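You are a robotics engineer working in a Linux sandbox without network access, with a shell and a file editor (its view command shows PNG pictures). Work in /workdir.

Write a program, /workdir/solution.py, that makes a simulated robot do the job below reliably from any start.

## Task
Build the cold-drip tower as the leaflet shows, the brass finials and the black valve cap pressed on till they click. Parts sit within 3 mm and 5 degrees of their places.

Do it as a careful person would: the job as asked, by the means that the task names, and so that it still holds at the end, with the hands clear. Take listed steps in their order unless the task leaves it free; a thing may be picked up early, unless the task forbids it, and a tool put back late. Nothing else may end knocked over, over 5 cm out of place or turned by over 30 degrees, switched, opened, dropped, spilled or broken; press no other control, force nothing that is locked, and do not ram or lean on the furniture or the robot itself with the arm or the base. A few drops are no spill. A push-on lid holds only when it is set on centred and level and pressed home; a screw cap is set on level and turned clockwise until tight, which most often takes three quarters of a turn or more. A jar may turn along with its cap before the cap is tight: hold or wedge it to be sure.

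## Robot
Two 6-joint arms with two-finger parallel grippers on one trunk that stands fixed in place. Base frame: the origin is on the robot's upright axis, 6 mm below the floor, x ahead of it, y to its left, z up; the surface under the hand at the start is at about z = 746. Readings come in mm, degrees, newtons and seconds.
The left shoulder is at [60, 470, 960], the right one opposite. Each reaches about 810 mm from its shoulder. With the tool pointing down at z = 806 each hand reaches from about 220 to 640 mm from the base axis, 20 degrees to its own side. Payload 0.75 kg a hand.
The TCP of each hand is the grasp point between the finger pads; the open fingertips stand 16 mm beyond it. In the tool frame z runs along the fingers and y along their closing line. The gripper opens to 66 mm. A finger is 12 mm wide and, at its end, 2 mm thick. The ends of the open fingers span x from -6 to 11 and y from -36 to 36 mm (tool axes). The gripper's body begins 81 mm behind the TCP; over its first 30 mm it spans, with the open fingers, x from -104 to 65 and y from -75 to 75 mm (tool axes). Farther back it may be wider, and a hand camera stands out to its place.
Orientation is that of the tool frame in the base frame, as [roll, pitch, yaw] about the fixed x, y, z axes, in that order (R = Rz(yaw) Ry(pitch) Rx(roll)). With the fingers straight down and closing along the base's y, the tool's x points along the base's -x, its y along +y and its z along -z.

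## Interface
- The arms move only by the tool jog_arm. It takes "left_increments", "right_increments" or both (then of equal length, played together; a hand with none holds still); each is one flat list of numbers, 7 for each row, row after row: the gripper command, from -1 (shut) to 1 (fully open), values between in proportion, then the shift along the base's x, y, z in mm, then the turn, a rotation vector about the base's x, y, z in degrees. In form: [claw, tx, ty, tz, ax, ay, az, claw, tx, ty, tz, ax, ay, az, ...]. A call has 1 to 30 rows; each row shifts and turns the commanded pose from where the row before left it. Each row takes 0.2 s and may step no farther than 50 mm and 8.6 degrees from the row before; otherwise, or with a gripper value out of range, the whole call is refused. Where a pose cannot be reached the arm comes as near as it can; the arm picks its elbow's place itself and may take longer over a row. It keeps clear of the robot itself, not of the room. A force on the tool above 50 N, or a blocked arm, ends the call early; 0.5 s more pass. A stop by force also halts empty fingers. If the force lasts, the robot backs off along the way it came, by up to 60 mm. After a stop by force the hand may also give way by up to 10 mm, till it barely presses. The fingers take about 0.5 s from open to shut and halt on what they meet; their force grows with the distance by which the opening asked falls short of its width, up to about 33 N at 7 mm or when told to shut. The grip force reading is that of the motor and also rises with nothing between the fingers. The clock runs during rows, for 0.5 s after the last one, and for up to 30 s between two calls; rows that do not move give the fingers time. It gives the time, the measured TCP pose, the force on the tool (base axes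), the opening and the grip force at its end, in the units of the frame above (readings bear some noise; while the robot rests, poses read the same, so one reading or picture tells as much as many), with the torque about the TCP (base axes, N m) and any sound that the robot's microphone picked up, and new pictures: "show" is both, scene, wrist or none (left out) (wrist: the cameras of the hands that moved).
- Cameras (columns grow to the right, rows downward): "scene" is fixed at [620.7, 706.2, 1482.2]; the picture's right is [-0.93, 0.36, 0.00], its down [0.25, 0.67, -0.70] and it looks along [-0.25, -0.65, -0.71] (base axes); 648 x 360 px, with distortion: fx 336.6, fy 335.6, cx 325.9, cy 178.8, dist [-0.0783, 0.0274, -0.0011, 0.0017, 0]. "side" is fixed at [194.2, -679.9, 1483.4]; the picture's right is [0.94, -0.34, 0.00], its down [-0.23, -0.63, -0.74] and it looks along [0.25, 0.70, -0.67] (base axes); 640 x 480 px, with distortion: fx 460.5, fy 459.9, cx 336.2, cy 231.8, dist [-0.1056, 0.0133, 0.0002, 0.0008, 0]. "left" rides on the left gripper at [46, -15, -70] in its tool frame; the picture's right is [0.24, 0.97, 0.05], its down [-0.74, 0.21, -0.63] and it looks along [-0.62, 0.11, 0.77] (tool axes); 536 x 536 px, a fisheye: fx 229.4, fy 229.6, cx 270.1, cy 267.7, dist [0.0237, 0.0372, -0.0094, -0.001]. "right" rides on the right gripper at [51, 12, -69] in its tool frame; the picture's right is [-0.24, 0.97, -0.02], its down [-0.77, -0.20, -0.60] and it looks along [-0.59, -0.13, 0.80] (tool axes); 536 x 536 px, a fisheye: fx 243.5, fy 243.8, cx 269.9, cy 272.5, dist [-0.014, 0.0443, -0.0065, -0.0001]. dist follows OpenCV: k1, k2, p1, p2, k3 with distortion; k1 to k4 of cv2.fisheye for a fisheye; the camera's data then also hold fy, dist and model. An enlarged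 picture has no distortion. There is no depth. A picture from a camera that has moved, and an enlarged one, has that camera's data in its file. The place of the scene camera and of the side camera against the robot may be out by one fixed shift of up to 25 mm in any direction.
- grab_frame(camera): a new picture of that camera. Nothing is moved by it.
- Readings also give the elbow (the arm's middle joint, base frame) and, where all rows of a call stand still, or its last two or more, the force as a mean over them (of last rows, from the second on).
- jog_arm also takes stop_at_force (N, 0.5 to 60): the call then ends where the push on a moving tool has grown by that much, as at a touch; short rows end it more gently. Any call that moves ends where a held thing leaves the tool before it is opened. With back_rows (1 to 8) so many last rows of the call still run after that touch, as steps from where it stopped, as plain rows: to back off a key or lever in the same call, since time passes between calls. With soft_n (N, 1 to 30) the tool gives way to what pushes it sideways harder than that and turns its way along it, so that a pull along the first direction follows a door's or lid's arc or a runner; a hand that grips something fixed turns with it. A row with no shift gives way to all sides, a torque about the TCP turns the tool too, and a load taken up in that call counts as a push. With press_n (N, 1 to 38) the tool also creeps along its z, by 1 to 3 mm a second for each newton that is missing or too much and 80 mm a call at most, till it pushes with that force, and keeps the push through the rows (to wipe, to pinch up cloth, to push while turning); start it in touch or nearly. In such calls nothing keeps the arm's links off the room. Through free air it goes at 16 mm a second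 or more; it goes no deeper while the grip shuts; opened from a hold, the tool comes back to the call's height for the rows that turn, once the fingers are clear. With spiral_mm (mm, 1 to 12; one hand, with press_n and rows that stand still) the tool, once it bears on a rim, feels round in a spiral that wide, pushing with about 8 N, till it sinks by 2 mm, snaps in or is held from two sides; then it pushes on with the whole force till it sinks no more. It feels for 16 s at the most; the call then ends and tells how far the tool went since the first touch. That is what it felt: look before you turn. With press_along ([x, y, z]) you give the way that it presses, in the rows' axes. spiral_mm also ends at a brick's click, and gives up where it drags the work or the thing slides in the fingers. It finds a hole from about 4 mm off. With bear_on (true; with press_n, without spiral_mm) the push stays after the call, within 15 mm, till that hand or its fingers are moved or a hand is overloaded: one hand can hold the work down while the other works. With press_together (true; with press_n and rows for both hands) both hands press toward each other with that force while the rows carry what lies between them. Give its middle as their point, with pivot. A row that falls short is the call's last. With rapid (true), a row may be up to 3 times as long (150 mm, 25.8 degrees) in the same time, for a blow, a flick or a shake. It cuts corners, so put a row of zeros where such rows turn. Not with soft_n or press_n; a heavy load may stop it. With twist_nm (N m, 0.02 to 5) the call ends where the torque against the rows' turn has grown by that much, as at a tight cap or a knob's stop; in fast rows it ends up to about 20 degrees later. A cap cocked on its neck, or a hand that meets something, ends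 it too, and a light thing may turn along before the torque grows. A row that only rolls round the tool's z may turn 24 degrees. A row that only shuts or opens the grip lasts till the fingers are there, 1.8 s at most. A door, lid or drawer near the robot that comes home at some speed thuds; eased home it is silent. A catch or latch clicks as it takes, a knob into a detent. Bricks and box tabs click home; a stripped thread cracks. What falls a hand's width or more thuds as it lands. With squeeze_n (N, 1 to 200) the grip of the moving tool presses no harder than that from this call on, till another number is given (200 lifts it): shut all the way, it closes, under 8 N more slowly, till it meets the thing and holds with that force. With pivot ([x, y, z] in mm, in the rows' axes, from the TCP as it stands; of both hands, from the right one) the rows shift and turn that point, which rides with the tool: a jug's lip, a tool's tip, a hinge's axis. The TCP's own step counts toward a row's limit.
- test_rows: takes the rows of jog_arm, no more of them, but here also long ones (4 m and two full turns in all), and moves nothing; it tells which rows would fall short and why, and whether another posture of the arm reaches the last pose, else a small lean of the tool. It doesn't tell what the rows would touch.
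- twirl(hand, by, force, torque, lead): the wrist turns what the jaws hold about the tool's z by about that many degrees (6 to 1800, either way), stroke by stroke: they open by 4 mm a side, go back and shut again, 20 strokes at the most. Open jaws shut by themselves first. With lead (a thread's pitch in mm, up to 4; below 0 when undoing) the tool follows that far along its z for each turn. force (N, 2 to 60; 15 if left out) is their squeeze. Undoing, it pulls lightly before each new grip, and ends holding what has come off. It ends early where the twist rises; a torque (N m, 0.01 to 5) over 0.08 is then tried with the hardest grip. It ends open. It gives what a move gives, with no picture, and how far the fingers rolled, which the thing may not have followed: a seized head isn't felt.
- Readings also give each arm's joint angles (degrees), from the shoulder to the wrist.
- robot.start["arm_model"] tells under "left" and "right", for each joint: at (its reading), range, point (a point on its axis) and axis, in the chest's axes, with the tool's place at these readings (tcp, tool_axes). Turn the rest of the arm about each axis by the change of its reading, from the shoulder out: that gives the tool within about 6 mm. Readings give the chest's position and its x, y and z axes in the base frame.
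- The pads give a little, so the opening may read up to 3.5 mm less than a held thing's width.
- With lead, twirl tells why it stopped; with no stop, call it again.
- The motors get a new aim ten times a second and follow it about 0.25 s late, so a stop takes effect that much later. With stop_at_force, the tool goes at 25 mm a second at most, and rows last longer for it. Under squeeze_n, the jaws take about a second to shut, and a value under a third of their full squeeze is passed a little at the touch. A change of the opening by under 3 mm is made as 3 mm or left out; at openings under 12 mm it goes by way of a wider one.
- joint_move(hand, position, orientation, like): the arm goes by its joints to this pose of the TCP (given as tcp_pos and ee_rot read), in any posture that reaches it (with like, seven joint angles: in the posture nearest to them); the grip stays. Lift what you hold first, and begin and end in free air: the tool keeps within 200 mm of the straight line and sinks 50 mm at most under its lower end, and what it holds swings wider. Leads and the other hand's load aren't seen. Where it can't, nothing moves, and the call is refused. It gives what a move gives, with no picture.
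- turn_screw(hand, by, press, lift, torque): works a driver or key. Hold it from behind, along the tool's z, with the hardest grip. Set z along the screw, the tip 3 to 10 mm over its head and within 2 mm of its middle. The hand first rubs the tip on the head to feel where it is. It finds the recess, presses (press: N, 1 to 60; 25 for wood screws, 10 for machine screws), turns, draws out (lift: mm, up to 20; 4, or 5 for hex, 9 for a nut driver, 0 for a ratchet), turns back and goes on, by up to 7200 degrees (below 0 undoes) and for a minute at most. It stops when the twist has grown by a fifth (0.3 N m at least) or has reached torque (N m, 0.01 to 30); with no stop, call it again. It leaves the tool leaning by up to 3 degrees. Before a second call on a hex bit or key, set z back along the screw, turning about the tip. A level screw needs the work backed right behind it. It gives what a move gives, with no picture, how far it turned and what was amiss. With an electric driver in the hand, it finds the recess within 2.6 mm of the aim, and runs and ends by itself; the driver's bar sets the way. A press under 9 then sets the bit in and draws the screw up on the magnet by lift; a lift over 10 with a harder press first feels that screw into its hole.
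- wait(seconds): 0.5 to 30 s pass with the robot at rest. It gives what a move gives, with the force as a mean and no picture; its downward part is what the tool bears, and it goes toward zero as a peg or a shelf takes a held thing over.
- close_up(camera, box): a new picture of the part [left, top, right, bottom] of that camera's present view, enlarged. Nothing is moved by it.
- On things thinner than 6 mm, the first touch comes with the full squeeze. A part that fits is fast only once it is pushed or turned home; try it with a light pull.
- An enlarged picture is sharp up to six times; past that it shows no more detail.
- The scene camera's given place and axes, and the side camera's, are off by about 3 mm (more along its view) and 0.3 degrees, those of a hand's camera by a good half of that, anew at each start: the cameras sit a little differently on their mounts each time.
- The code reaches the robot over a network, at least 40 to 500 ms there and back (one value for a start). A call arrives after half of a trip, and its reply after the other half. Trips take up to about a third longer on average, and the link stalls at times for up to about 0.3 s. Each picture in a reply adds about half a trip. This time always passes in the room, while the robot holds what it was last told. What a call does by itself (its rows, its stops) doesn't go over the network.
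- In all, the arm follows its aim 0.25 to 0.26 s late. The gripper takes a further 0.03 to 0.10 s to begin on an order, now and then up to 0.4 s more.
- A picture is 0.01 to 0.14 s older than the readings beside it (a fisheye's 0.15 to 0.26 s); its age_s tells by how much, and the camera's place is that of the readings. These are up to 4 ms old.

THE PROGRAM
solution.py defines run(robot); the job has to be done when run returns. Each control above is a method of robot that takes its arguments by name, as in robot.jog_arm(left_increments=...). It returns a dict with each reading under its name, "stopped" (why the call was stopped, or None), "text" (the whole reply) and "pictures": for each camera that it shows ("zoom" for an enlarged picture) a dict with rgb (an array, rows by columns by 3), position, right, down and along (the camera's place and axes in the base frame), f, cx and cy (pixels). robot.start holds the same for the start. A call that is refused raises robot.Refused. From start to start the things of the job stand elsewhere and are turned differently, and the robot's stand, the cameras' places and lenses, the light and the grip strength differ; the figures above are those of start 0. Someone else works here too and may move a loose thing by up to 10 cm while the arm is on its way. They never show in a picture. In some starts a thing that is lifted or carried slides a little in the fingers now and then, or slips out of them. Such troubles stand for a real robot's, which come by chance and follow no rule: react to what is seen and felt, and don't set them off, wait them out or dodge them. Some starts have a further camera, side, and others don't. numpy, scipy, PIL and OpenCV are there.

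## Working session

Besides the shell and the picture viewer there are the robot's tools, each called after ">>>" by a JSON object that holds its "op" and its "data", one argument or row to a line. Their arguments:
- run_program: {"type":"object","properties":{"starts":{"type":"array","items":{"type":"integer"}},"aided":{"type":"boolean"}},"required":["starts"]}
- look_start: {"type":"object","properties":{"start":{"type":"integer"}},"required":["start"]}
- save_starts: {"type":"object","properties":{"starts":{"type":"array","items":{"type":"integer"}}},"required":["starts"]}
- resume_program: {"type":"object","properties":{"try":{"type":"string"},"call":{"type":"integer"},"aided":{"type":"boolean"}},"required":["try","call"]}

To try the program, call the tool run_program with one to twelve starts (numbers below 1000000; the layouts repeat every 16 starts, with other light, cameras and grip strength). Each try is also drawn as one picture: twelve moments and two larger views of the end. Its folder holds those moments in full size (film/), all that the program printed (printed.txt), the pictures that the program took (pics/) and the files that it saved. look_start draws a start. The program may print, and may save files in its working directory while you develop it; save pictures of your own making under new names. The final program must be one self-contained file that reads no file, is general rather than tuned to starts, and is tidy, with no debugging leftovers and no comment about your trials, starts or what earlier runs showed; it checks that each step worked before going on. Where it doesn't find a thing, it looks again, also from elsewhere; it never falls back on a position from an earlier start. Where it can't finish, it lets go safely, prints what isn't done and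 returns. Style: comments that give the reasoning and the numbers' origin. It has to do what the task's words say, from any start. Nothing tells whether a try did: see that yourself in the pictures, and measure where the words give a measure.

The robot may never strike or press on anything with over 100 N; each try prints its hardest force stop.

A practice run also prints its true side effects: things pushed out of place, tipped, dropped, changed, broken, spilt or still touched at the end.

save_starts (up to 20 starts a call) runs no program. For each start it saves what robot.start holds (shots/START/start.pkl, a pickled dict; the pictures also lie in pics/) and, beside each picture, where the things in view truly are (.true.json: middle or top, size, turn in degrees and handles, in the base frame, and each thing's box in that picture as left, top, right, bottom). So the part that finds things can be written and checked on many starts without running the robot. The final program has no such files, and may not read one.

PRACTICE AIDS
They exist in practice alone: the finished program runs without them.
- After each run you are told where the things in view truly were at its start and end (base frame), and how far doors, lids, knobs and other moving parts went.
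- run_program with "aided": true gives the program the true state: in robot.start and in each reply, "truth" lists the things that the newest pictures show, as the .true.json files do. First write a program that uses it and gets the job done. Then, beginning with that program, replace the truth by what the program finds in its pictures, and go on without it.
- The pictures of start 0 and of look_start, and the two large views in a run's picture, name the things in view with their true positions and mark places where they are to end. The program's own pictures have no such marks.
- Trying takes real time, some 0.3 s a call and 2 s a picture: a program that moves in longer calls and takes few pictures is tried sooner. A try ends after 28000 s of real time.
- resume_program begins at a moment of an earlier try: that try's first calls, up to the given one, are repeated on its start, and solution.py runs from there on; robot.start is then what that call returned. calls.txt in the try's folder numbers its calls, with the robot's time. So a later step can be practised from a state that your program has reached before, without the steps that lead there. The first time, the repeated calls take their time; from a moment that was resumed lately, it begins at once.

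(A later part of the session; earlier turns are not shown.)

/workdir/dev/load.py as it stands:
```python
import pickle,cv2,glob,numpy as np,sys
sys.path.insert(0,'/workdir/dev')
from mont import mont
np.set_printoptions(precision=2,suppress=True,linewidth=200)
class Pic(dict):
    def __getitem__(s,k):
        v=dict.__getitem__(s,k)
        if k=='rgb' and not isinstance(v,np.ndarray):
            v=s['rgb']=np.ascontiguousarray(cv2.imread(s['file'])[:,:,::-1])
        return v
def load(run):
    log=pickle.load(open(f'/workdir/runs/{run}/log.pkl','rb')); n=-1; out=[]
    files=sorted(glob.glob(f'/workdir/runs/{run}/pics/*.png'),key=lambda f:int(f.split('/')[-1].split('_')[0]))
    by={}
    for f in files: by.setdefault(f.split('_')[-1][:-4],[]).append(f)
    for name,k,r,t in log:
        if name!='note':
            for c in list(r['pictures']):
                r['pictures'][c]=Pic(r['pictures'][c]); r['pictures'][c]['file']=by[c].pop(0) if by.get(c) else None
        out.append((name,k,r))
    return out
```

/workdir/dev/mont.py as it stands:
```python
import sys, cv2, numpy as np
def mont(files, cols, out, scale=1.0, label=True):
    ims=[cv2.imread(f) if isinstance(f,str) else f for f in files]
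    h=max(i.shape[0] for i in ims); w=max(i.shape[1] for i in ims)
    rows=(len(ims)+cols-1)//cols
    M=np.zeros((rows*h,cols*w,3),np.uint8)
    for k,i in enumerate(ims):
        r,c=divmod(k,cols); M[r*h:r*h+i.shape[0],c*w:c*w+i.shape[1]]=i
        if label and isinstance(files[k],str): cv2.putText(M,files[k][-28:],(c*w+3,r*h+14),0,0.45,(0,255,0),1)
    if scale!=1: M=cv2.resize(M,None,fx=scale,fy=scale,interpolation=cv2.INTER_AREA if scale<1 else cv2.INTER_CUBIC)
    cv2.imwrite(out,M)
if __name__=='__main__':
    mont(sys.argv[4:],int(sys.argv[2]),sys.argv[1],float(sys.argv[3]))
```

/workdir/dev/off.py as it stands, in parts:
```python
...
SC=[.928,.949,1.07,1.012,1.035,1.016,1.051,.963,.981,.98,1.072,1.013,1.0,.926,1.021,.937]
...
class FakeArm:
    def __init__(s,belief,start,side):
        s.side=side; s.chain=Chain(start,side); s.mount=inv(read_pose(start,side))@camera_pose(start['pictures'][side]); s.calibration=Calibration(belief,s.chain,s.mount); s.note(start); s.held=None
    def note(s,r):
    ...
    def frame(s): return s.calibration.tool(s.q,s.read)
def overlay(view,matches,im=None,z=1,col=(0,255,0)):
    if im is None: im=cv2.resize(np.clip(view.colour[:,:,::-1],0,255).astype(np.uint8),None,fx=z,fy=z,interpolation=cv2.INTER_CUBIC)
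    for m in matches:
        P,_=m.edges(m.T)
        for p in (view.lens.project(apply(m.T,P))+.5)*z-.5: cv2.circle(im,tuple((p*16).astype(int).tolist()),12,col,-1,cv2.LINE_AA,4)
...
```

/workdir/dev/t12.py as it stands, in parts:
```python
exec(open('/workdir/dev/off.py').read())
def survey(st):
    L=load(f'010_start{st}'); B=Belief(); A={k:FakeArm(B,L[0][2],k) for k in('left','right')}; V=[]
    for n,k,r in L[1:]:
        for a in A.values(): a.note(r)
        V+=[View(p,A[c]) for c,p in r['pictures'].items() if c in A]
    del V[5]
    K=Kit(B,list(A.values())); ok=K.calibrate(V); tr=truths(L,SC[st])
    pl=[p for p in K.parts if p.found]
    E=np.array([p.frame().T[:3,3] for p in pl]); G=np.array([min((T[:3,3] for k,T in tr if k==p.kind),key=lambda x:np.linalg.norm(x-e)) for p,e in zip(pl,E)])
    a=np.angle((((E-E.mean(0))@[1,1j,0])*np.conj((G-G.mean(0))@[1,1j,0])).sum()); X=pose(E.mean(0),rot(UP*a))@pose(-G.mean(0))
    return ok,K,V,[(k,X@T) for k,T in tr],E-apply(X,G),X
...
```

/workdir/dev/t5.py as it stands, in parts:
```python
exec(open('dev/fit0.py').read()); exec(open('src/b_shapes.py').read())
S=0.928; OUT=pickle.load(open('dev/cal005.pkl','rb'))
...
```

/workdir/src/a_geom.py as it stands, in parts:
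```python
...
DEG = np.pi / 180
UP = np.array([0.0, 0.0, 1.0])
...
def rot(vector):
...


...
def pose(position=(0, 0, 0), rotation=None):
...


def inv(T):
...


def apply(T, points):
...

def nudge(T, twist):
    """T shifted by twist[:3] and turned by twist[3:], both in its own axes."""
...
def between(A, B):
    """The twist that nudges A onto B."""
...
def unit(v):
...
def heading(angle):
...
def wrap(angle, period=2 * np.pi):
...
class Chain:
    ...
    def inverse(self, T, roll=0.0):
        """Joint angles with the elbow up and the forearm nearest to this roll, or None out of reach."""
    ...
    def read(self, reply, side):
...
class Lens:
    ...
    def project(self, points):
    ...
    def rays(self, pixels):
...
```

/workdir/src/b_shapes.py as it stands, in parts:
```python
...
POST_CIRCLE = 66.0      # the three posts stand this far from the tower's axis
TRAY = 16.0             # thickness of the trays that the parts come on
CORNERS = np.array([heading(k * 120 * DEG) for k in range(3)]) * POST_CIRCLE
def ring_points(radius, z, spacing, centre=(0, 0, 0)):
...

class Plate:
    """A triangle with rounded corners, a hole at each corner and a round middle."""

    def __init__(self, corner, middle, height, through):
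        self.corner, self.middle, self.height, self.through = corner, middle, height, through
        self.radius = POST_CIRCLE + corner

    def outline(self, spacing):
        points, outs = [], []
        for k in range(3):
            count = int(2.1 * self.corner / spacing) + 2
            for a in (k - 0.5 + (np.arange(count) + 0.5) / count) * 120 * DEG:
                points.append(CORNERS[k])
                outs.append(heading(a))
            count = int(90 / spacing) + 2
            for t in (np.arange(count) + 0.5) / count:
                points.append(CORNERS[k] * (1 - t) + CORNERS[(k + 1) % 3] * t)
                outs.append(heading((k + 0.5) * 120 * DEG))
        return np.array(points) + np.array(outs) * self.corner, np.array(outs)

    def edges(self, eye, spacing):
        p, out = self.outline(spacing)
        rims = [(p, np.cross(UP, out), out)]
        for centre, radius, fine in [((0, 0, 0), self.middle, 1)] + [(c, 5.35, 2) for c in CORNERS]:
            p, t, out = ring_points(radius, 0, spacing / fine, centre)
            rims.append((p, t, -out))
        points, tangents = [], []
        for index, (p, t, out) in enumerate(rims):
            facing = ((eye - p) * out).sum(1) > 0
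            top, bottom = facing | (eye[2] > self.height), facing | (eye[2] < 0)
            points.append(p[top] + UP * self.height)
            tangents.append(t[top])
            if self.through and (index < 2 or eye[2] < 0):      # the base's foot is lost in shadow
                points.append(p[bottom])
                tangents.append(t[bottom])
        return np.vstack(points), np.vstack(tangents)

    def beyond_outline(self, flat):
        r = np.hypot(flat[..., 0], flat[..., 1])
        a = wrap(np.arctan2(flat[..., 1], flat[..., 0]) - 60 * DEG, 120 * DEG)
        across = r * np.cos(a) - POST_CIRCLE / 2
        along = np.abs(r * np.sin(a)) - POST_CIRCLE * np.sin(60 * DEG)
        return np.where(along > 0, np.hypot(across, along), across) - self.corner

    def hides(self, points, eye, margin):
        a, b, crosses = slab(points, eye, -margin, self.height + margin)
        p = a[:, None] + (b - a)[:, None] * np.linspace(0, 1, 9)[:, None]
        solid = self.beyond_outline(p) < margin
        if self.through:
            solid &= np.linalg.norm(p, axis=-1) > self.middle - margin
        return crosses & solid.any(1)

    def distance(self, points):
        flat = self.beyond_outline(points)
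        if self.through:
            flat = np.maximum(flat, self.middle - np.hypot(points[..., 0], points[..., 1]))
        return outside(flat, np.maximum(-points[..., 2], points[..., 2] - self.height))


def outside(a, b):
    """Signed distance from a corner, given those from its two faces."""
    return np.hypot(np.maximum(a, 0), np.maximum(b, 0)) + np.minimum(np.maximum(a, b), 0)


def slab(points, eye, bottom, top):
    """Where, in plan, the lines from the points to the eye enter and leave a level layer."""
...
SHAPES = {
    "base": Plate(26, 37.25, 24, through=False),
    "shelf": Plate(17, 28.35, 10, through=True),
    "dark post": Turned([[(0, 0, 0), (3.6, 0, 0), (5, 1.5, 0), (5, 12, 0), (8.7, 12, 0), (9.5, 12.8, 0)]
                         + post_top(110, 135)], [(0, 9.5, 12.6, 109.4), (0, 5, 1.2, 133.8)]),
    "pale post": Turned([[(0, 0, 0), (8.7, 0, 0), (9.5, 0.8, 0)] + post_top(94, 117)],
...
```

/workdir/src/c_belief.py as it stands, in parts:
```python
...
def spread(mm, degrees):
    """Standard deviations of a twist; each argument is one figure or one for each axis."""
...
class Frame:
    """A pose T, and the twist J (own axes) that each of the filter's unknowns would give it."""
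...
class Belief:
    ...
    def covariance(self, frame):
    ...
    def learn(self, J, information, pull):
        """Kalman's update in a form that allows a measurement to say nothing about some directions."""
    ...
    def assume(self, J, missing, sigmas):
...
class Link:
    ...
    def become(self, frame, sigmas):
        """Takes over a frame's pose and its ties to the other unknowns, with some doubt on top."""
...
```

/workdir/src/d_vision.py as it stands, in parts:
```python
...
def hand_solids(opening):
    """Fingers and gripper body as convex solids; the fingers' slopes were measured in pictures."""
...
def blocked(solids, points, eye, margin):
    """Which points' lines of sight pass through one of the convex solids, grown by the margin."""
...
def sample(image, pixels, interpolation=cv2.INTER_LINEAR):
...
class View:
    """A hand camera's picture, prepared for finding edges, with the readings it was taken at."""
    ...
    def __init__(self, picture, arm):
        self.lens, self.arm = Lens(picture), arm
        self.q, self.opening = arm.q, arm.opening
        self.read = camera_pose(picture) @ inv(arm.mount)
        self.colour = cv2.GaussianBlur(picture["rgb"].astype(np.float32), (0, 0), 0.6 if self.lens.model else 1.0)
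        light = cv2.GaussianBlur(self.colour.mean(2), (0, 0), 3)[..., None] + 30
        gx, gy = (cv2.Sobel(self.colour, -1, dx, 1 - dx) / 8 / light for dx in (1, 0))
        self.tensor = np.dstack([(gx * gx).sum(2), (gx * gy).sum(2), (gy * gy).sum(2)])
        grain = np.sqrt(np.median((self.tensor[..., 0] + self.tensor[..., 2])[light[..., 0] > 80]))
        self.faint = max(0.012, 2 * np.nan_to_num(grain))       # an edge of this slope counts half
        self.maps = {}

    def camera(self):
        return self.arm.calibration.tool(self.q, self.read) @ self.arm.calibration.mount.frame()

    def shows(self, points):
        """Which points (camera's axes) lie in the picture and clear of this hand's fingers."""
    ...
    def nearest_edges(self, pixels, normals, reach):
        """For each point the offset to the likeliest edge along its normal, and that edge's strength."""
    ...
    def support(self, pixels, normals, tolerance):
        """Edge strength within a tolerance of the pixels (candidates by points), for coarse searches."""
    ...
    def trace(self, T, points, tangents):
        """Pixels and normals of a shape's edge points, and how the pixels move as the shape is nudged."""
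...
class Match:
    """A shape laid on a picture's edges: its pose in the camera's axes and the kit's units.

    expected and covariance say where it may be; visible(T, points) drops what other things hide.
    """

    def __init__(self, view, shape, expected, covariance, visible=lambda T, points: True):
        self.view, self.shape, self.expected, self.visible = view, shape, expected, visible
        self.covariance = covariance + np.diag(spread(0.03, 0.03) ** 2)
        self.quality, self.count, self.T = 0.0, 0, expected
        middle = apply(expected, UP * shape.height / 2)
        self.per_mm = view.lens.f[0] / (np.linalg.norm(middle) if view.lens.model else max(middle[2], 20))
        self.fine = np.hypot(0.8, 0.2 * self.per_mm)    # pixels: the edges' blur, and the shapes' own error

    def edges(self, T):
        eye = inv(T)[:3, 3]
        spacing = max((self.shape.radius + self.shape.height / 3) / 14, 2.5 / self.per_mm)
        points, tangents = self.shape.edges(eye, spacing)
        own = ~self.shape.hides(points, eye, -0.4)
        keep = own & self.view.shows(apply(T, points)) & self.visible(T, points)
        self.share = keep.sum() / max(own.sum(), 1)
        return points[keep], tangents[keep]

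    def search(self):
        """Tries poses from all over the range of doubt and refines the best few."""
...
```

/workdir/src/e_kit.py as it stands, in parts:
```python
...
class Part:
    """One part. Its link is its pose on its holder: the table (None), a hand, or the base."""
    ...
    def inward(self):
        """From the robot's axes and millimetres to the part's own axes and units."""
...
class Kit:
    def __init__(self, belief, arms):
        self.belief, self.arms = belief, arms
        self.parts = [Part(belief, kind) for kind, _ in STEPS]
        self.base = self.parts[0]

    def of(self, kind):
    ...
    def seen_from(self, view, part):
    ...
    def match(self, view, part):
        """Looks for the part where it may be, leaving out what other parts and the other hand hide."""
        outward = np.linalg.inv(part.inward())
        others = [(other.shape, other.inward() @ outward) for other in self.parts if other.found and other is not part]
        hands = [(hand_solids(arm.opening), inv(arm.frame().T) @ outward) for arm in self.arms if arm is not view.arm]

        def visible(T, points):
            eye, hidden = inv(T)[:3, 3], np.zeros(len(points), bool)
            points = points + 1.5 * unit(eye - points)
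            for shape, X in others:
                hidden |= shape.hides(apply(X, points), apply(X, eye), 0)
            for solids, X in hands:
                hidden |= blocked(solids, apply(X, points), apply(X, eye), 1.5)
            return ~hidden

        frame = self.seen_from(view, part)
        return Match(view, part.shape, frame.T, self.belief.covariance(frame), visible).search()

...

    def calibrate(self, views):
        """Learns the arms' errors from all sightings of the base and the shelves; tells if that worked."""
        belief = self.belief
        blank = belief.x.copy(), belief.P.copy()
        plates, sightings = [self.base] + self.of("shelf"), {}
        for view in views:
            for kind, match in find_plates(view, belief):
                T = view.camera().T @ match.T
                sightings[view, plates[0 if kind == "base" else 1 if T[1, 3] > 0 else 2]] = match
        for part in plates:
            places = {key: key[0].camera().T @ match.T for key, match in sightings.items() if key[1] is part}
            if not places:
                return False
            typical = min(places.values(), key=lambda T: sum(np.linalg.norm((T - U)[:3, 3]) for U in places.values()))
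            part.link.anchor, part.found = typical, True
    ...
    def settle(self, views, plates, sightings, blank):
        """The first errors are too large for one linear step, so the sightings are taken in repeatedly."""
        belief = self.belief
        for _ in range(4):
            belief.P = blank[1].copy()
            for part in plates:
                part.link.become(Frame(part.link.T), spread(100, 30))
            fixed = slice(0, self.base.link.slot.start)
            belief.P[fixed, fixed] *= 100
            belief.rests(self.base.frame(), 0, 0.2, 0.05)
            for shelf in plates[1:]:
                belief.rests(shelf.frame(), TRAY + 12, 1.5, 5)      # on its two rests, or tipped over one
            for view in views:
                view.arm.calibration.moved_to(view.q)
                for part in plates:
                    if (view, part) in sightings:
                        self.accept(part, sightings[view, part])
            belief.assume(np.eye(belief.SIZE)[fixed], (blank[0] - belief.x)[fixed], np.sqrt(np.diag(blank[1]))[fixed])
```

View /workdir/out/m.png

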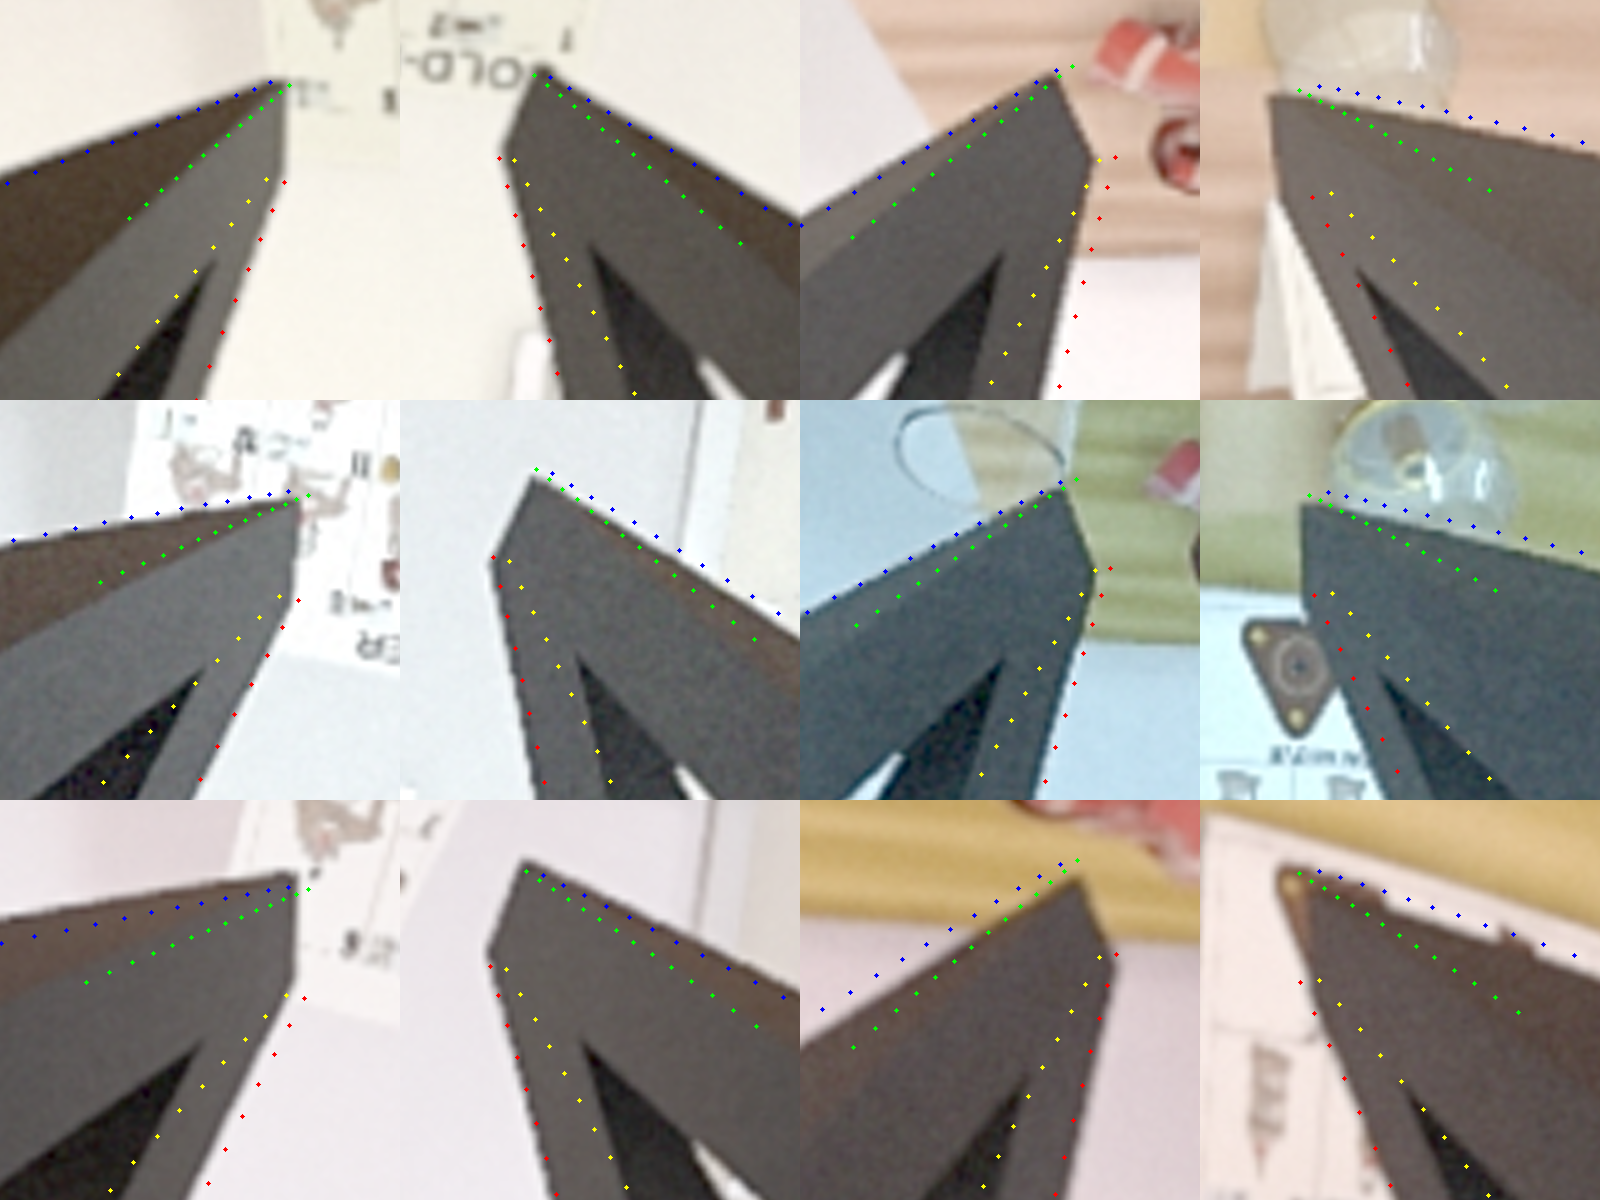

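```bash
cd /workdir && cat > dev/t13.py <<'EOF'
exec(open('/workdir/dev/off.py').read())
from scipy.optimize import least_squares
class Fing:
    radius=height=0
    def __init__(s,x): s.x=x
    def pts(s):
        x=s.x; segs=[((0,x[0],16),(8,x[1],16),8),((x[2],x[3],14),(x[4],x[5],-25),20),((x[6],x[7],14),(x[8],x[9],-16),20)]
        P=np.vstack([np.linspace(a,b,n)*[1,sg,1] for a,b,n in segs for sg in(1,-1)]); T=np.vstack([np.tile(unit(np.subtract(b,a))*[1,sg,1],(n,1)) for a,b,n in segs for sg in(1,-1)]); return P,T
class M2(Match):
    def edges(s,T): s.share=1; return s.shape.pts()
x0=np.array([33,33,-1.7,33.25,-15.5,38.1,9.4,35.5,15.5,47.]); x=x0.copy(); V=[]
for st in range(16):
    L=load(f'010_start{st}'); ps=[p for n,k,r in L[1:] for p in r['pictures'].values()]
    for side,idx in (('left',13),('right',22)):
        a=FakeArm(Belief(),L[0][2],side); V.append((View(ps[idx],a),a))
sd=spread(2.5,.3)
for it in range(2):
    D=[]
    for v,a in V:
        f=a.calibration.mount.frame().inverse(); m=M2(v,Fing(x),f.T,a.calibration.belief.covariance(f)).search(); u,n,_=v.trace(m.T,*Fing(x).pts()); o,w=v.nearest_edges(u,n,1.2)
        D.append((v,a,u+n*o[:,None],n,w*np.exp(-.5*o*o),between(a.mount,inv(m.T)),m.quality))
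    def res(y):
        P=Fing(y[:10]).pts()[0]; E=y[10:].reshape(-1,6)
        return np.concatenate([(y[:10]-x0)/1.0,E.ravel()]+[((d[0].lens.project(apply(inv(nudge(d[1].mount,e*sd)),P))-d[2])*d[3]).sum(1)*d[4]/.4 for d,e in zip(D,E)])
    r=least_squares(res,np.r_[x,np.ravel([d[5]/sd for d in D])],max_nfev=6); x=r.x[:10]; E=r.x[10:].reshape(-1,6)*sd/spread(1,1)
    print(x,'mean',E.mean(0),'sd',E.std(0),'rms px',r.fun[202:].std()*.4,'minq',min(d[6] for d in D))
print(E[0::2].mean(0),E[1::2].mean(0)); print(E[[0,1,2,3,18,19,24,25,30,31],:3])
EOF
python3 dev/t13.py
```

```text
[ 32.97  32.95  -0.79  32.97 -15.07  37.14   9.61  35.56  15.9   47.74] mean [0.46 0.31 0.08 0.   0.06 0.05] sd [0.89 1.31 1.98 0.12 0.12 0.13] rms px 0.13323310780707917 minq 0.6896042073685438
[ 33.03  33.04  -1.    33.08 -14.61  36.72   9.56  35.34  15.9   47.43] mean [0.31 0.45 0.03 0.   0.13 0.05] sd [0.85 1.26 1.97 0.12 0.13 0.14] rms px 0.1375090462037447 minq 0.8475030442989637
[ 0.1   1.13  0.74  0.03  0.17 -0.05] [ 0.53 -0.24 -0.67 -0.02  0.1   0.16]
[[ 0.69 -0.48  0.47]
 [ 0.8  -1.15 -1.59]
 [ 0.47  3.68  1.75]
 [-2.08  1.45 -1.35]
 [-1.2   0.87  3.51]
 [ 0.87  0.06 -3.83]
 [ 0.36  1.48  0.91]
 [ 0.72  1.29  0.53]
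 [-1.07  0.45 -0.71]
 [-0.49  0.74  0.01]]
```

```bash
cd /workdir && python3 - <<'EOF'
import re
s=open('src/b_shapes.py').read()
a=s.index('class Plate:'); b=s.index('def outside(')
s=s[:a]+'''class Plate:
    """A regular polygon with rounded corners; the tower's plates have a round middle and post holes."""

    def __init__(self, sides, circle, corner, height, middle=0.0, through=False):
        self.sides, self.circle, self.corner, self.height = sides, circle, corner, height
        self.middle, self.through = middle, through
        self.radius, self.pitch = circle + corner, 2 * np.pi / sides

    def outline(self, spacing):
        points, outs = [], []
        for k in range(self.sides):
            here, there = heading(k * self.pitch) * self.circle, heading((k + 1) * self.pitch) * self.circle
            count = int(self.pitch * self.corner / spacing) + 2
            for a in (k - 0.5 + (np.arange(count) + 0.5) / count) * self.pitch:
                points.append(here)
                outs.append(heading(a))
            count = int(1.4 * self.circle / spacing) + 2
            for t in (np.arange(count) + 0.5) / count:
                points.append(here * (1 - t) + there * t)
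                outs.append(heading((k + 0.5) * self.pitch))
        return np.array(points) + np.array(outs) * self.corner, np.array(outs)

    def edges(self, eye, spacing):
        p, out = self.outline(spacing)
        rims = [(p, np.cross(UP, out), out)]
        if self.middle:
            for centre, radius, fine in [((0, 0, 0), self.middle, 1)] + [(c, 5.35, 2) for c in CORNERS]:
                p, t, out = ring_points(radius, 0, spacing / fine, centre)
                rims.append((p, t, -out))
        points, tangents = [], []
        for index, (p, t, out) in enumerate(rims):
            facing = ((eye - p) * out).sum(1) > 0
            top, bottom = facing | (eye[2] > self.height), facing | (eye[2] < 0)
            points.append(p[top] + UP * self.height)
            tangents.append(t[top])
            if self.through and (index < 2 or eye[2] < 0):      # a foot on the table is lost in shadow
                points.append(p[bottom])
                tangents.append(t[bottom])
        return np.vstack(points), np.vstack(tangents)

    def beyond_outline(self, flat):
        r = np.hypot(flat[..., 0], flat[..., 1])
        a = wrap(np.arctan2(flat[..., 1], flat[..., 0]) - self.pitch / 2, self.pitch)
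        across = r * np.cos(a) - self.circle * np.cos(self.pitch / 2)
        along = np.abs(r * np.sin(a)) - self.circle * np.sin(self.pitch / 2)
        return np.where(along > 0, np.hypot(across, along), across) - self.corner

    def hides(self, points, eye, margin):
        a, b, crosses = slab(points, eye, -margin, self.height + margin)
        p = a[:, None] + (b - a)[:, None] * np.linspace(0, 1, 9)[:, None]
        solid = self.beyond_outline(p) < margin
        if self.through:
            solid &= np.linalg.norm(p, axis=-1) > self.middle - margin
        return crosses & solid.any(1)

    def distance(self, points):
        flat = self.beyond_outline(points)
        if self.through:
            flat = np.maximum(flat, self.middle - np.hypot(points[..., 0], points[..., 1]))
        return outside(flat, np.maximum(-points[..., 2], points[..., 2] - self.height))


class Fingers:
    """The outline of the open fingers that a hand's own camera sees (tool axes, measured in pictures)."""
    radius = height = 0
    LINES = np.array([[(0, 33, 16), (8, 33, 16)], [(-1, 33.1, 14), (-14.6, 36.7, -25)],
                      [(9.6, 35.3, 14), (15.9, 47.4, -16)]])

    def edges(self, eye, spacing):
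        lines = np.vstack([self.LINES, self.LINES * [1, -1, 1]])
        return np.vstack([np.linspace(a, b, 12) for a, b in lines]), np.repeat(unit(lines[:, 1] - lines[:, 0]), 12, 0)

    def hides(self, points, eye, margin):
        return np.zeros(len(points), bool)


'''+s[b:]
s=s.replace('''    "base": Plate(26, 37.25, 24, through=False),
    "shelf": Plate(17, 28.35, 10, through=True),''','''    "tray": Plate(4, 138 * np.sqrt(2), 12, TRAY),
    "base": Plate(3, POST_CIRCLE, 26, 24, middle=37.25),
    "shelf": Plate(3, POST_CIRCLE, 17, 10, middle=28.35, through=True),''')
open('src/b_shapes.py','w').write(s)

s=open('src/d_vision.py').read()
s=s.replace('visible=lambda T, points: True):','visible=None):')
s=s.replace('''        self.view, self.shape, self.expected, self.visible = view, shape, expected, visible
''','''        self.view, self.shape, self.expected, self.visible = view, shape, expected, visible or view.shows
''')
s=s.replace("keep = own & self.view.shows(apply(T, points)) & self.visible(T, points)","keep = own & self.visible(apply(T, points))")
s=s.replace("visible(T, points) drops what other things hide.","visible tells which points nothing hides.")
s=s.replace('''        self.maps = {}

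''','''        self.maps = {}
        grid = np.stack(np.meshgrid(*(np.arange(2, n, 4) for n in self.lens.size)), -1)
        free = self.shows(300 * self.lens.rays(grid)).reshape(grid.shape[:2])
        self.free = cv2.resize(free.astype(np.float32), tuple(self.lens.size.tolist()))

''')
open('src/d_vision.py','w').write(s)

s=open('src/e_kit.py').read()
a=s.index('        outward = np.linalg.inv(part.inward())'); b=s.index('        frame = self.seen_from(view, part)')
s=s[:a]+'''        camera, scale = view.camera().T, self.belief.scale
        others = [(other.shape, other.inward() @ camera) for other in self.parts + self.trays
                  if other.found and other is not part]
        hands = [(hand_solids(arm.opening), inv(arm.frame().T) @ camera) for arm in self.arms if arm is not view.arm]

        def visible(points):
            shown = view.shows(points * scale)
            points = points * scale - 1.5 * unit(points)
            for shape, X in others:
                shown &= ~shape.hides(apply(X, points), X[:3, 3], 0)
            for solids, X in hands:
                shown &= ~blocked(solids, apply(X, points), X[:3, 3], 1.5)
            return shown

'''+s[b:]
s=s.replace('''        self.base = self.parts[0]
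''','''        self.trays = [Part(belief, "tray") for _ in range(2)]
        self.base = self.parts[0]
''')
s=s.replace('''        belief = self.belief
        blank = belief.x.copy(), belief.P.copy()
''','''        belief = self.belief
        for view in views:
            self.seat_camera(view)
        blank = belief.x.copy(), belief.P.copy()
''')
s=s.replace('''    def calibrate(self, views):''','''    def seat_camera(self, view):
        """The open fingers in the picture tell how the camera sits on the hand."""
        frame = view.arm.calibration.mount.frame().inverse()
        doubt = self.belief.covariance(frame) + np.diag(spread(0.7, 0) ** 2)
        match = Match(view, Fingers(), frame.T, doubt, lambda points: True).search()
        if match.quality > 0.7:
            information = match.information / 30        # every picture shows the same outline, so each adds little
            self.belief.learn(frame.J, information, information @ between(frame.T, match.T))

    def calibrate(self, views):''')
s=s.replace('''            belief.assume(np.eye(belief.SIZE)[fixed], (blank[0] - belief.x)[fixed], np.sqrt(np.diag(blank[1]))[fixed])
''','''            information = np.linalg.inv(blank[1][fixed, fixed])
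            belief.learn(np.eye(belief.SIZE)[fixed], information, information @ (blank[0] - belief.x)[fixed])

    def scan(self, views, shape, T, step, count=12):
        """How well all the pictures together show the shape at each place of a square grid around T."""
        scale = self.belief.scale
        offsets = (np.indices((count, count, 1)).reshape(3, -1).T - [(count - 1) / 2, (count - 1) / 2, 0]) * step
        total, weight = np.zeros(len(offsets)), np.full(len(offsets), 0.3)
        for view, camera in views:
            X = inv(camera) @ T
            X[:3, 3] /= scale
            distance = np.linalg.norm(X[:3, 3])
            if X[2, 3] < 0.4 * distance or distance > 700:
                continue
            eye = inv(X)[:3, 3]
            points, tangents = shape.edges(eye, (shape.radius + shape.height / 3) / 5)
            own = ~shape.hides(points, eye, -0.4)
            pixels, normals, J = view.trace(X, points[own], tangents[own])
            pixels = pixels + (offsets @ T[:3, :3] / scale @ J[:, :, :3].reshape(-1, 3).T).reshape(len(offsets), -1, 2)
            free = sample(view.free, pixels, cv2.INTER_NEAREST) * min(1, (400 / distance) ** 2)
            total += (view.support(pixels, normals, step / 3) * free).mean(1)
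            weight += free.mean(1)
        return T[:3, 3] + offsets, total / weight
''')
open('src/e_kit.py','w').write(s)
EOF
cat > dev/t14.py <<'EOF'
exec(open('/workdir/dev/t12.py').read().split("if __name__")[0])
LEV={'dark post':4,'stem':5}
for st in map(int,sys.argv[1:]):
    ok,K,V,tr,res,X=survey(st); B=K.belief; t0=time.time(); VV=[(v,v.camera().T) for v in V]; print(st,ok,'%.3f %.3f'%(B.scale,SC[st]),np.abs(res).max(0))
    for kind in list(SHAPES)[3:]:
        R=[K.scan(VV,SHAPES[kind],pose([x,y,B.table+LEV.get(kind,16)*B.scale]),3,20) for x in range(260,730,60) for y in range(-540,590,60)]
        P=np.vstack([r[0] for r in R]); S=np.concatenate([r[1] for r in R]); o=[]
        for i in range(5 if kind in('dark post','pale post','finial') else 3):
            j=S.argmax(); k,T=min(tr,key=lambda t:np.linalg.norm(t[1][:2,3]-P[j,:2])); d=np.linalg.norm(T[:2,3]-P[j,:2])
            o.append('%.2f %s'%(S[j],'OK%.0f'%d if k==kind and d<8 else k[:6]+'%.0f'%d if d<50 else '-')); S[np.linalg.norm(P-P[j],axis=1)<22]=0
        print('  ',kind,' | '.join(o))
    print(time.time()-t0)
EOF
python3 dev/t14.py 3 > out/a.txt & python3 dev/t14.py 9; wait; cat out/a.txt
```

```text
9 True 0.978 0.980 [0.01 0.34 0.82]
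   dark post 0.54 OK1 | 0.47 OK2 | 0.44 OK2 | 0.39 pale p2 | 0.34 pale p3
   pale post 0.53 dark p1 | 0.49 dark p2 | 0.46 dark p2 | 0.45 OK2 | 0.39 OK3
   stem 0.44 OK1 | 0.41 dark p3 | 0.41 dark p4
   finial 0.62 - | 0.49 - | 0.46 - | 0.46 - | 0.45 dark p2
   cap 0.65 - | 0.49 - | 0.46 -
   sieve 0.40 OK1 | 0.30 lid5 | 0.27 cylind8
   dish 0.59 cylind5 | 0.55 lid3 | 0.50 OK2
   lid 0.60 OK1 | 0.48 dish1 | 0.46 cylind5
   carafe 0.25 OK1 | 0.24 dark p27 | 0.23 cylind10
   cylinder 0.43 OK1 | 0.32 dish2 | 0.30 lid4
   tank 0.30 cylind4 | 0.28 dish1 | 0.27 lid1
11.911245584487915
3 True 1.017 1.012 [1.26 2.31 0.63]
   dark post 0.53 OK4 | 0.48 OK4 | 0.46 OK3 | 0.33 pale p3 | 0.32 pale p4
   pale post 0.56 dark p4 | 0.49 dark p3 | 0.48 dark p4 | 0.36 OK3 | 0.36 OK4
   stem 0.48 OK2 | 0.42 dark p7 | 0.40 dark p8
   finial 0.48 dark p6 | 0.46 - | 0.46 - | 0.44 - | 0.38 -
   cap 0.46 - | 0.44 - | 0.43 dark p6
   sieve 0.46 OK3 | 0.32 dish4 | 0.30 -
   dish 0.55 OK2 | 0.54 cylind2 | 0.53 lid1
   lid 0.56 OK1 | 0.44 dish3 | 0.41 cylind5
   carafe 0.28 OK2 | 0.26 dish23 | 0.26 tank5
   cylinder 0.46 OK1 | 0.32 tank2 | 0.32 dish2
   tank 0.34 OK2 | 0.29 cylind3 | 0.26 dish2
11.77488398551941
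```

```bash
cd /workdir && cat >> src/e_kit.py <<'EOF'
EOF
python3 - <<'EOF'
s=open('/workdir/src/e_kit.py').read().rstrip('\n')+'\n'
s+='''
    def find_trays(self, views):
        """Each tray carries a shelf in its near, outer quarter."""
        for tray, shelf, side in zip(self.trays, self.of("shelf"), (1, -1)):
            best = -1
            for yaw in np.arange(-40, 41, 2.5) * DEG:
                middle = shelf.frame().T[:3, 3] + rot(UP * yaw) @ [68, -side * 65, 0]
                places, scores = self.scan(views, tray.shape, pose([*middle[:2], self.belief.table], rot(UP * yaw)), 5, 24)
                if scores.max() > best:
                    best, T = scores.max(), pose(places[scores.argmax()], rot(UP * yaw))
            self.put(tray, T, spread((3, 3, 0.5), (0.1, 0.1, 1.5)))

    def put(self, part, T, sigmas):
        """Enters a part's pose, tied to the base so that later corrections carry it along."""
        base = self.base.frame()
        part.link.become(base @ Frame(inv(base.T) @ T), sigmas)
        part.holder, part.found = None, True


'''
open('/workdir/src/e_kit.py','w').write(s)
EOF
cat > dev/t15.py <<'EOF'
exec(open('/workdir/dev/t12.py').read().split("if __name__")[0])
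SK={'dark post':[(0,z) for z in (40,60,80,100)],'pale post':[(0,z) for z in (25,45,65,85)],'stem':[(0,z) for z in (40,60,80,100)],'sieve':[(15,2)],'dish':[(15,10)],'lid':[(18,17)],'carafe':[(15,35)],'cylinder':[(12,45)],'tank':[(18,50)]}
out=[];ims=[]
for st in map(int,sys.argv[2:]):
    ok,K,V,tr,res,X=survey(st); B=K.belief; VV=[(v,v.camera().T) for v in V]; K.find_trays(VV); print(st,ok,'%.3f %.3f'%(B.scale,SC[st]),np.abs(res).max(0),[apply(t.inward(),s.frame().T[:3,3])[:2].round() for t,s in zip(K.trays,K.of('shelf'))])
    def col(v,C,P):
        c=apply(inv(C),P); c=c[v.shows(c)&(np.linalg.norm(c,axis=1)<620)]
        return np.log(np.median(sample(v.colour,v.lens.project(c)[None])[0],0)+8) if len(c)>2 else np.full(3,np.nan)
    g=np.array([(x,y,16) for x in range(-130,131,26) for y in range(-130,131,26)]); TP=np.vstack([apply(t.frame().T,g*B.scale) for t in K.trays])
    for k,T in tr:
        if k in SK:
            P=apply(T,np.vstack([ring_points(r,z,100)[0] for r,z in SK[k]])*B.scale); c=np.nanmedian([col(v,C,P)-col(v,C,TP) for v,C in VV],0); out.append((k,st,[c.mean(),c[0]-c[1],(c[0]+c[1])/2-c[2]]))
    for v,t in ((V[3],K.trays[0]),(V[8],K.trays[1])):
        f=K.seen_from(v,t); ims.append(overlay(v,[Match(v,t.shape,f.T,np.eye(6))])[30:280,90:450])
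pickle.dump((out,ims),open(f'out/col{sys.argv[1]}.pkl','wb'))
EOF
export OMP_NUM_THREADS=1 OPENBLAS_NUM_THREADS=1; python3 -W ignore dev/t15.py a 0 1 2 3 4 5 6 7 > out/a.txt & python3 -W ignore dev/t15.py b 8 9 10 11 12 13 14 15 >out/b.txt; wait; cat out/a.txt out/b.txt; python3 - <<'EOF'
import sys; sys.path.insert(0,'dev')
from load import *
a,b=[pickle.load(open(f'out/col{k}.pkl','rb')) for k in 'ab']; o=a[0]+b[0]; mont(a[1]+b[1],6,'out/m.png',.8)
for k in sorted({x[0] for x in o}):
    c=np.array([x[2] for x in o if x[0]==k]); print(k,c.mean(0),c.std(0),c.min(0),c.max(0))
EOF
```

```text
0 True 0.927 0.928 [0.48 1.05 0.81] [array([-67.,   4.]), array([ -25., -101.])]
1 True 0.948 0.949 [0.32 1.21 0.21] [array([-29.,  50.]), array([-92.,  -7.])]
2 True 1.069 1.070 [0.34 0.53 0.52] [array([-44., 102.]), array([-94., -14.])]
3 True 1.017 1.012 [1.26 2.31 0.63] [array([-7., 81.]), array([-92.,   5.])]
4 True 1.034 1.035 [0.27 0.22 0.85] [array([-46., 113.]), array([-21., -98.])]
5 True 1.013 1.016 [0.24 0.64 0.35] [array([-92.,  16.]), array([ -39., -102.])]
6 True 1.048 1.051 [0.15 0.36 0.3 ] [array([-41.,  95.]), array([-83.,   6.])]
7 True 0.961 0.963 [0.47 0.41 0.48] [array([-85., -16.]), array([-11., -64.])]
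8 True 0.977 0.981 [0.09 0.34 0.89] [array([-34.,  73.]), array([-90.,   4.])]
9 True 0.978 0.980 [0.01 0.34 0.82] [array([-84., -15.]), array([-44., -89.])]
10 True 1.072 1.072 [0.24 0.41 0.16] [array([-25.,  74.]), array([-25., -99.])]
11 True 1.010 1.013 [0.29 0.46 0.22] [array([-80.,  -1.]), array([-43., -24.])]
12 True 1.001 1.000 [0.37 1.18 0.25] [array([-88.,  -1.]), array([-68., -29.])]
13 True 0.930 0.926 [1.02 1.57 0.81] [array([-16.,  67.]), array([-99.,  14.])]
14 True 1.020 1.021 [0.36 0.35 0.49] [array([-27.,  99.]), array([-79.,   1.])]
15 True 0.938 0.937 [0.47 1.12 0.24] [array([-94., -11.]), array([-33., -95.])]
carafe [ 0.19 -0.13 -0.24] [0.05 0.03 0.07] [ 0.07 -0.18 -0.38] [ 0.26 -0.05 -0.12]
cylinder [-0.   -0.11 -0.2 ] [0.04 0.03 0.06] [-0.05 -0.17 -0.37] [ 0.08 -0.07 -0.11]
dark post [-0.89  0.27  0.26] [0.17 0.05 0.1 ] [-1.34  0.1  -0.02] [-0.52  0.35  0.46]
dish [ 0.49 -0.19 -0.37] [0.05 0.03 0.06] [ 0.4  -0.24 -0.51] [ 0.59 -0.15 -0.22]
lid [-0.33  0.1  -0.02] [0.11 0.04 0.07] [-0.51  0.04 -0.13] [-0.14  0.17  0.09]
pale post [ 0.11 -0.05 -0.01] [0.11 0.03 0.06] [-0.24 -0.13 -0.14] [0.38 0.02 0.16]
sieve [ 0.29 -0.21 -0.44] [0.05 0.03 0.05] [ 0.22 -0.28 -0.56] [ 0.42 -0.17 -0.32]
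stem [-0.71  0.28  1.11] [0.07 0.04 0.19] [-0.86  0.23  0.82] [-0.55  0.36  1.43]
tank [ 0.12 -0.12 -0.19] [0.04 0.03 0.06] [ 0.04 -0.19 -0.34] [ 0.19 -0.07 -0.08]
```

View /workdir/out/m.png

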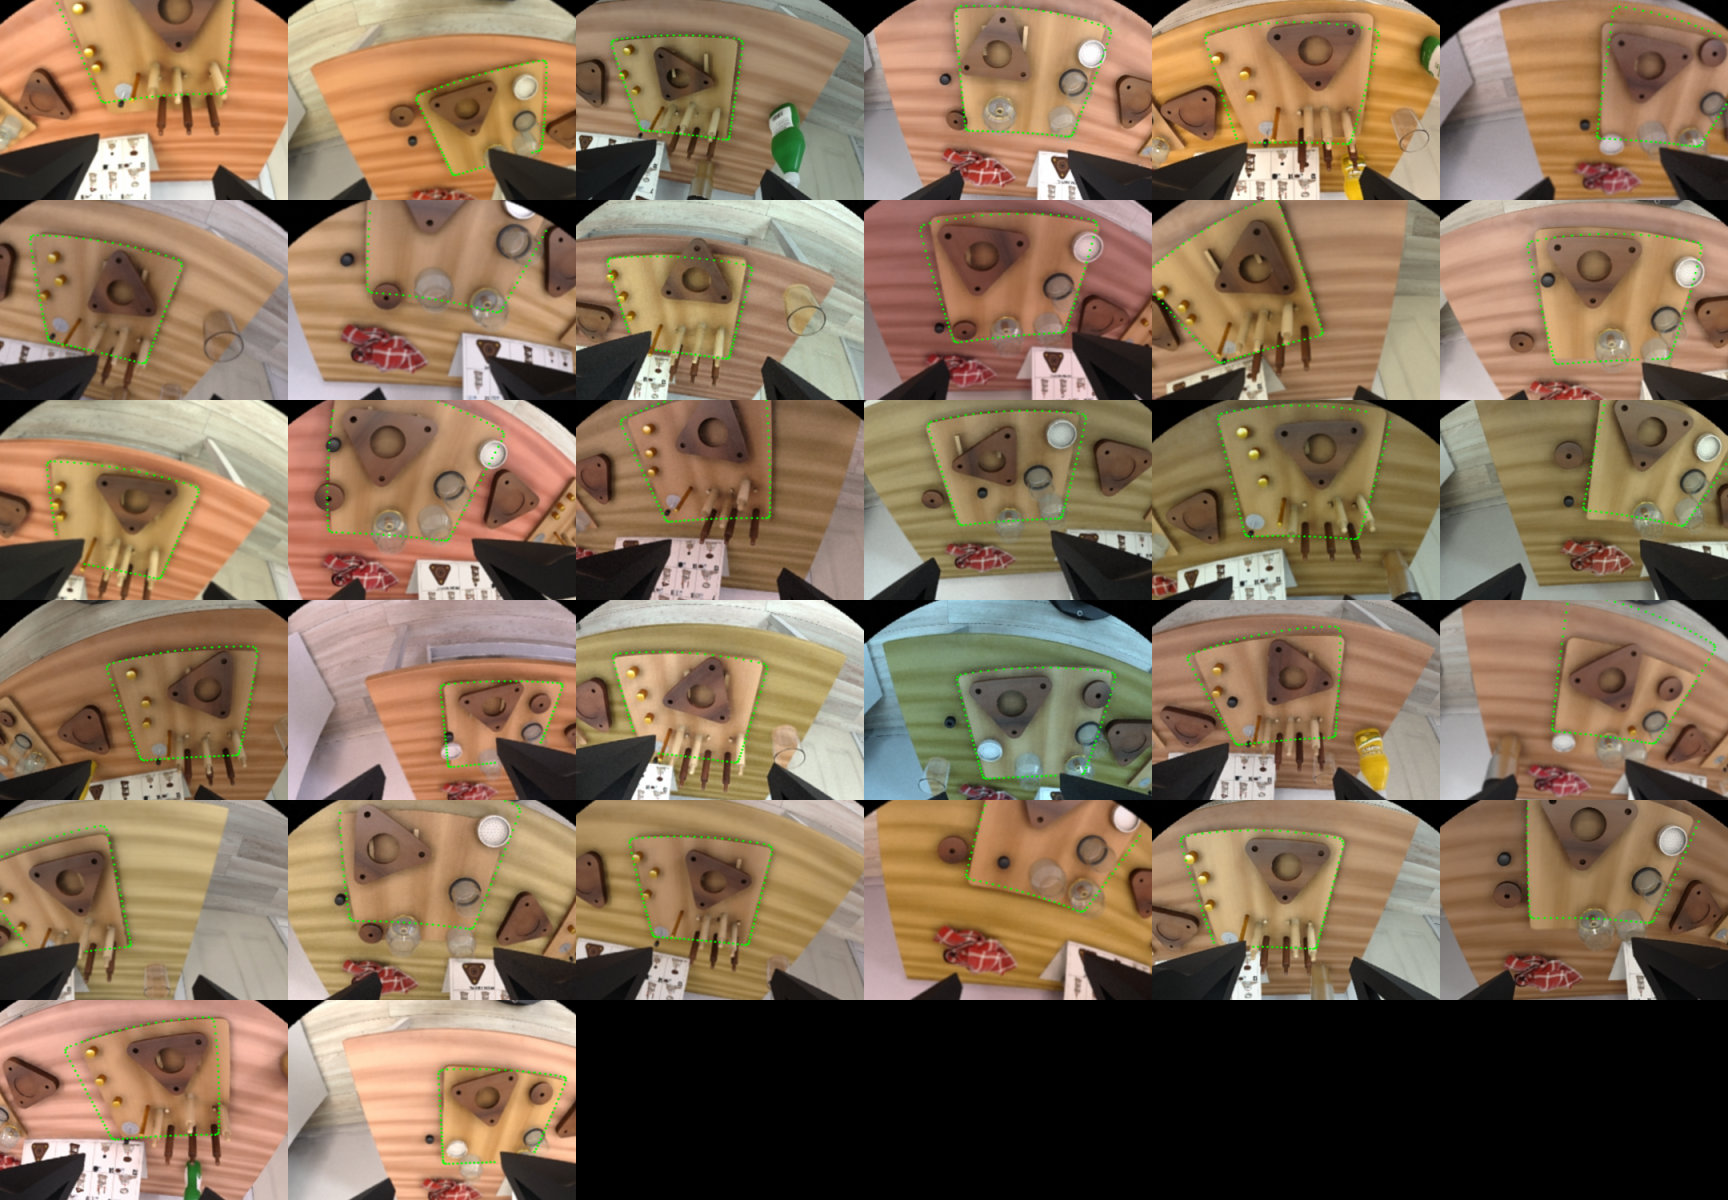

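```bash
cd /workdir && export OMP_NUM_THREADS=1 OPENBLAS_NUM_THREADS=1; python3 - <<'EOF'
s=open('/workdir/src/e_kit.py').read()
s=s.replace('''                places, scores = self.scan(views, tray.shape, pose([*middle[:2], self.belief.table], rot(UP * yaw)), 5, 24)
                if scores.max() > best:
                    best, T = scores.max(), pose(places[scores.argmax()], rot(UP * yaw))''','''                turn = rot(UP * (yaw + np.pi / 4))
                places, scores = self.scan(views, tray.shape, pose([*middle[:2], self.belief.table], turn), 4, 26)
                if scores.max() > best:
                    best, T = scores.max(), pose(places[scores.argmax()], turn)''')
open('/workdir/src/e_kit.py','w').write(s)
EOF
sed -i '1i import os; os.environ["OMP_NUM_THREADS"]=os.environ["OPENBLAS_NUM_THREADS"]="1"' dev/off.py
cat > dev/t16.py <<'EOF'
exec(open('/workdir/dev/t12.py').read().split("if __name__")[0])
for st in map(int,sys.argv[1:]):
    ok,K,V,tr,res,X=survey(st); B=K.belief; VV=[(v,v.camera().T) for v in V]; K.find_trays(VV); o=[]
    for t,sh in zip(K.trays,K.of('shelf')):
        T=t.frame().T@pose(rotation=rot(-UP*np.pi/4)); r=np.arange(125,175,.5); e=[]
        for k in range(4):
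            P=r[:,None,None]*heading(k*np.pi/2)+np.arange(-120,121,6)[None,:,None]*heading(k*np.pi/2+np.pi/2)+UP*16; G=[]
            for v,C in VV:
                u=v.lens.project(apply(inv(C)@T,P*B.scale)); im=np.log(sample(v.colour,u)+10); g=np.linalg.norm(im[4:]-im[:-4],axis=2); g[sample(v.free,u)[2:-2]<1]=np.nan; G.append(g)
            e.append(r[2:-2][np.nanargmax(np.nanmedian(np.hstack(G),1))])
        o.append((e[0]+e[2],e[1]+e[3],*(apply(inv(T),sh.frame().T[:3,3])[:2]/B.scale).round()))
        if t is K.trays[0]: dp=[(apply(inv(T),W[:3,3])[:2]/B.scale).round().astype(int).tolist() for k,W in tr if k in('dark post','stem')]
    print(st,np.array(o).ravel(),dp)
EOF
python3 -W ignore dev/t16.py 0 1 2 3 4 5 > out/a.txt & python3 -W ignore dev/t16.py 8 9 10 11 12 15 >out/b.txt; wait; cat out/a.txt out/b.txt
```

```text
0 [297.  292.5 -91.   39.  298.  291.  -88.  -56. ] [[110, 110], [112, 55], [113, -1], [45, -48]]
1 [300.5 291.  -57.   25.  298.  290.  -61.  -66. ] [[115, 117], [116, 62], [116, 6], [46, -39]]
2 [300.5 290.  -89.   41.  299.5 292.  -80.  -59. ] [[115, 105], [114, 51], [114, -4], [44, -49]]
3 [304.  288.5 -60.   43.  300.5 291.  -96.  -52. ] [[118, 99], [117, 44], [116, -10], [45, -53]]
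4 [ 300.5  290.  -106.    59.   299.   290.5  -79.   -60. ] [[115, 115], [115, 60], [115, 4], [45, -40]]
5 [300.  290.5 -52.   67.  299.5 290.5 -85.  -58. ] [[117, 104], [116, 50], [116, -6], [46, -50]]
8 [301.  291.  -70.   36.  298.5 292.5 -89.  -53. ] [[116, 117], [115, 62], [116, 8], [46, -39]]
9 [301.5 290.5 -75.   40.  299.5 291.  -90.  -32. ] [[116, 106], [116, 51], [116, -5], [46, -50]]
10 [300.  290.  -72.   32.  300.5 290.  -87.  -56. ] [[115, 105], [115, 50], [115, -5], [44, -50]]
11 [300. 291. -73.  43. 301. 291. -87. -44.] [[113, 107], [113, 52], [114, -3], [44, -49]]
12 [300.5 293.  -74.   55.  300.5 291.  -82.  -72. ] [[117, 103], [117, 48], [117, -7], [47, -52]]
15 [298.  290.5 -76.   24.  300.  291.5 -86.  -45. ] [[117, 102], [117, 47], [116, -9], [46, -53]]
```

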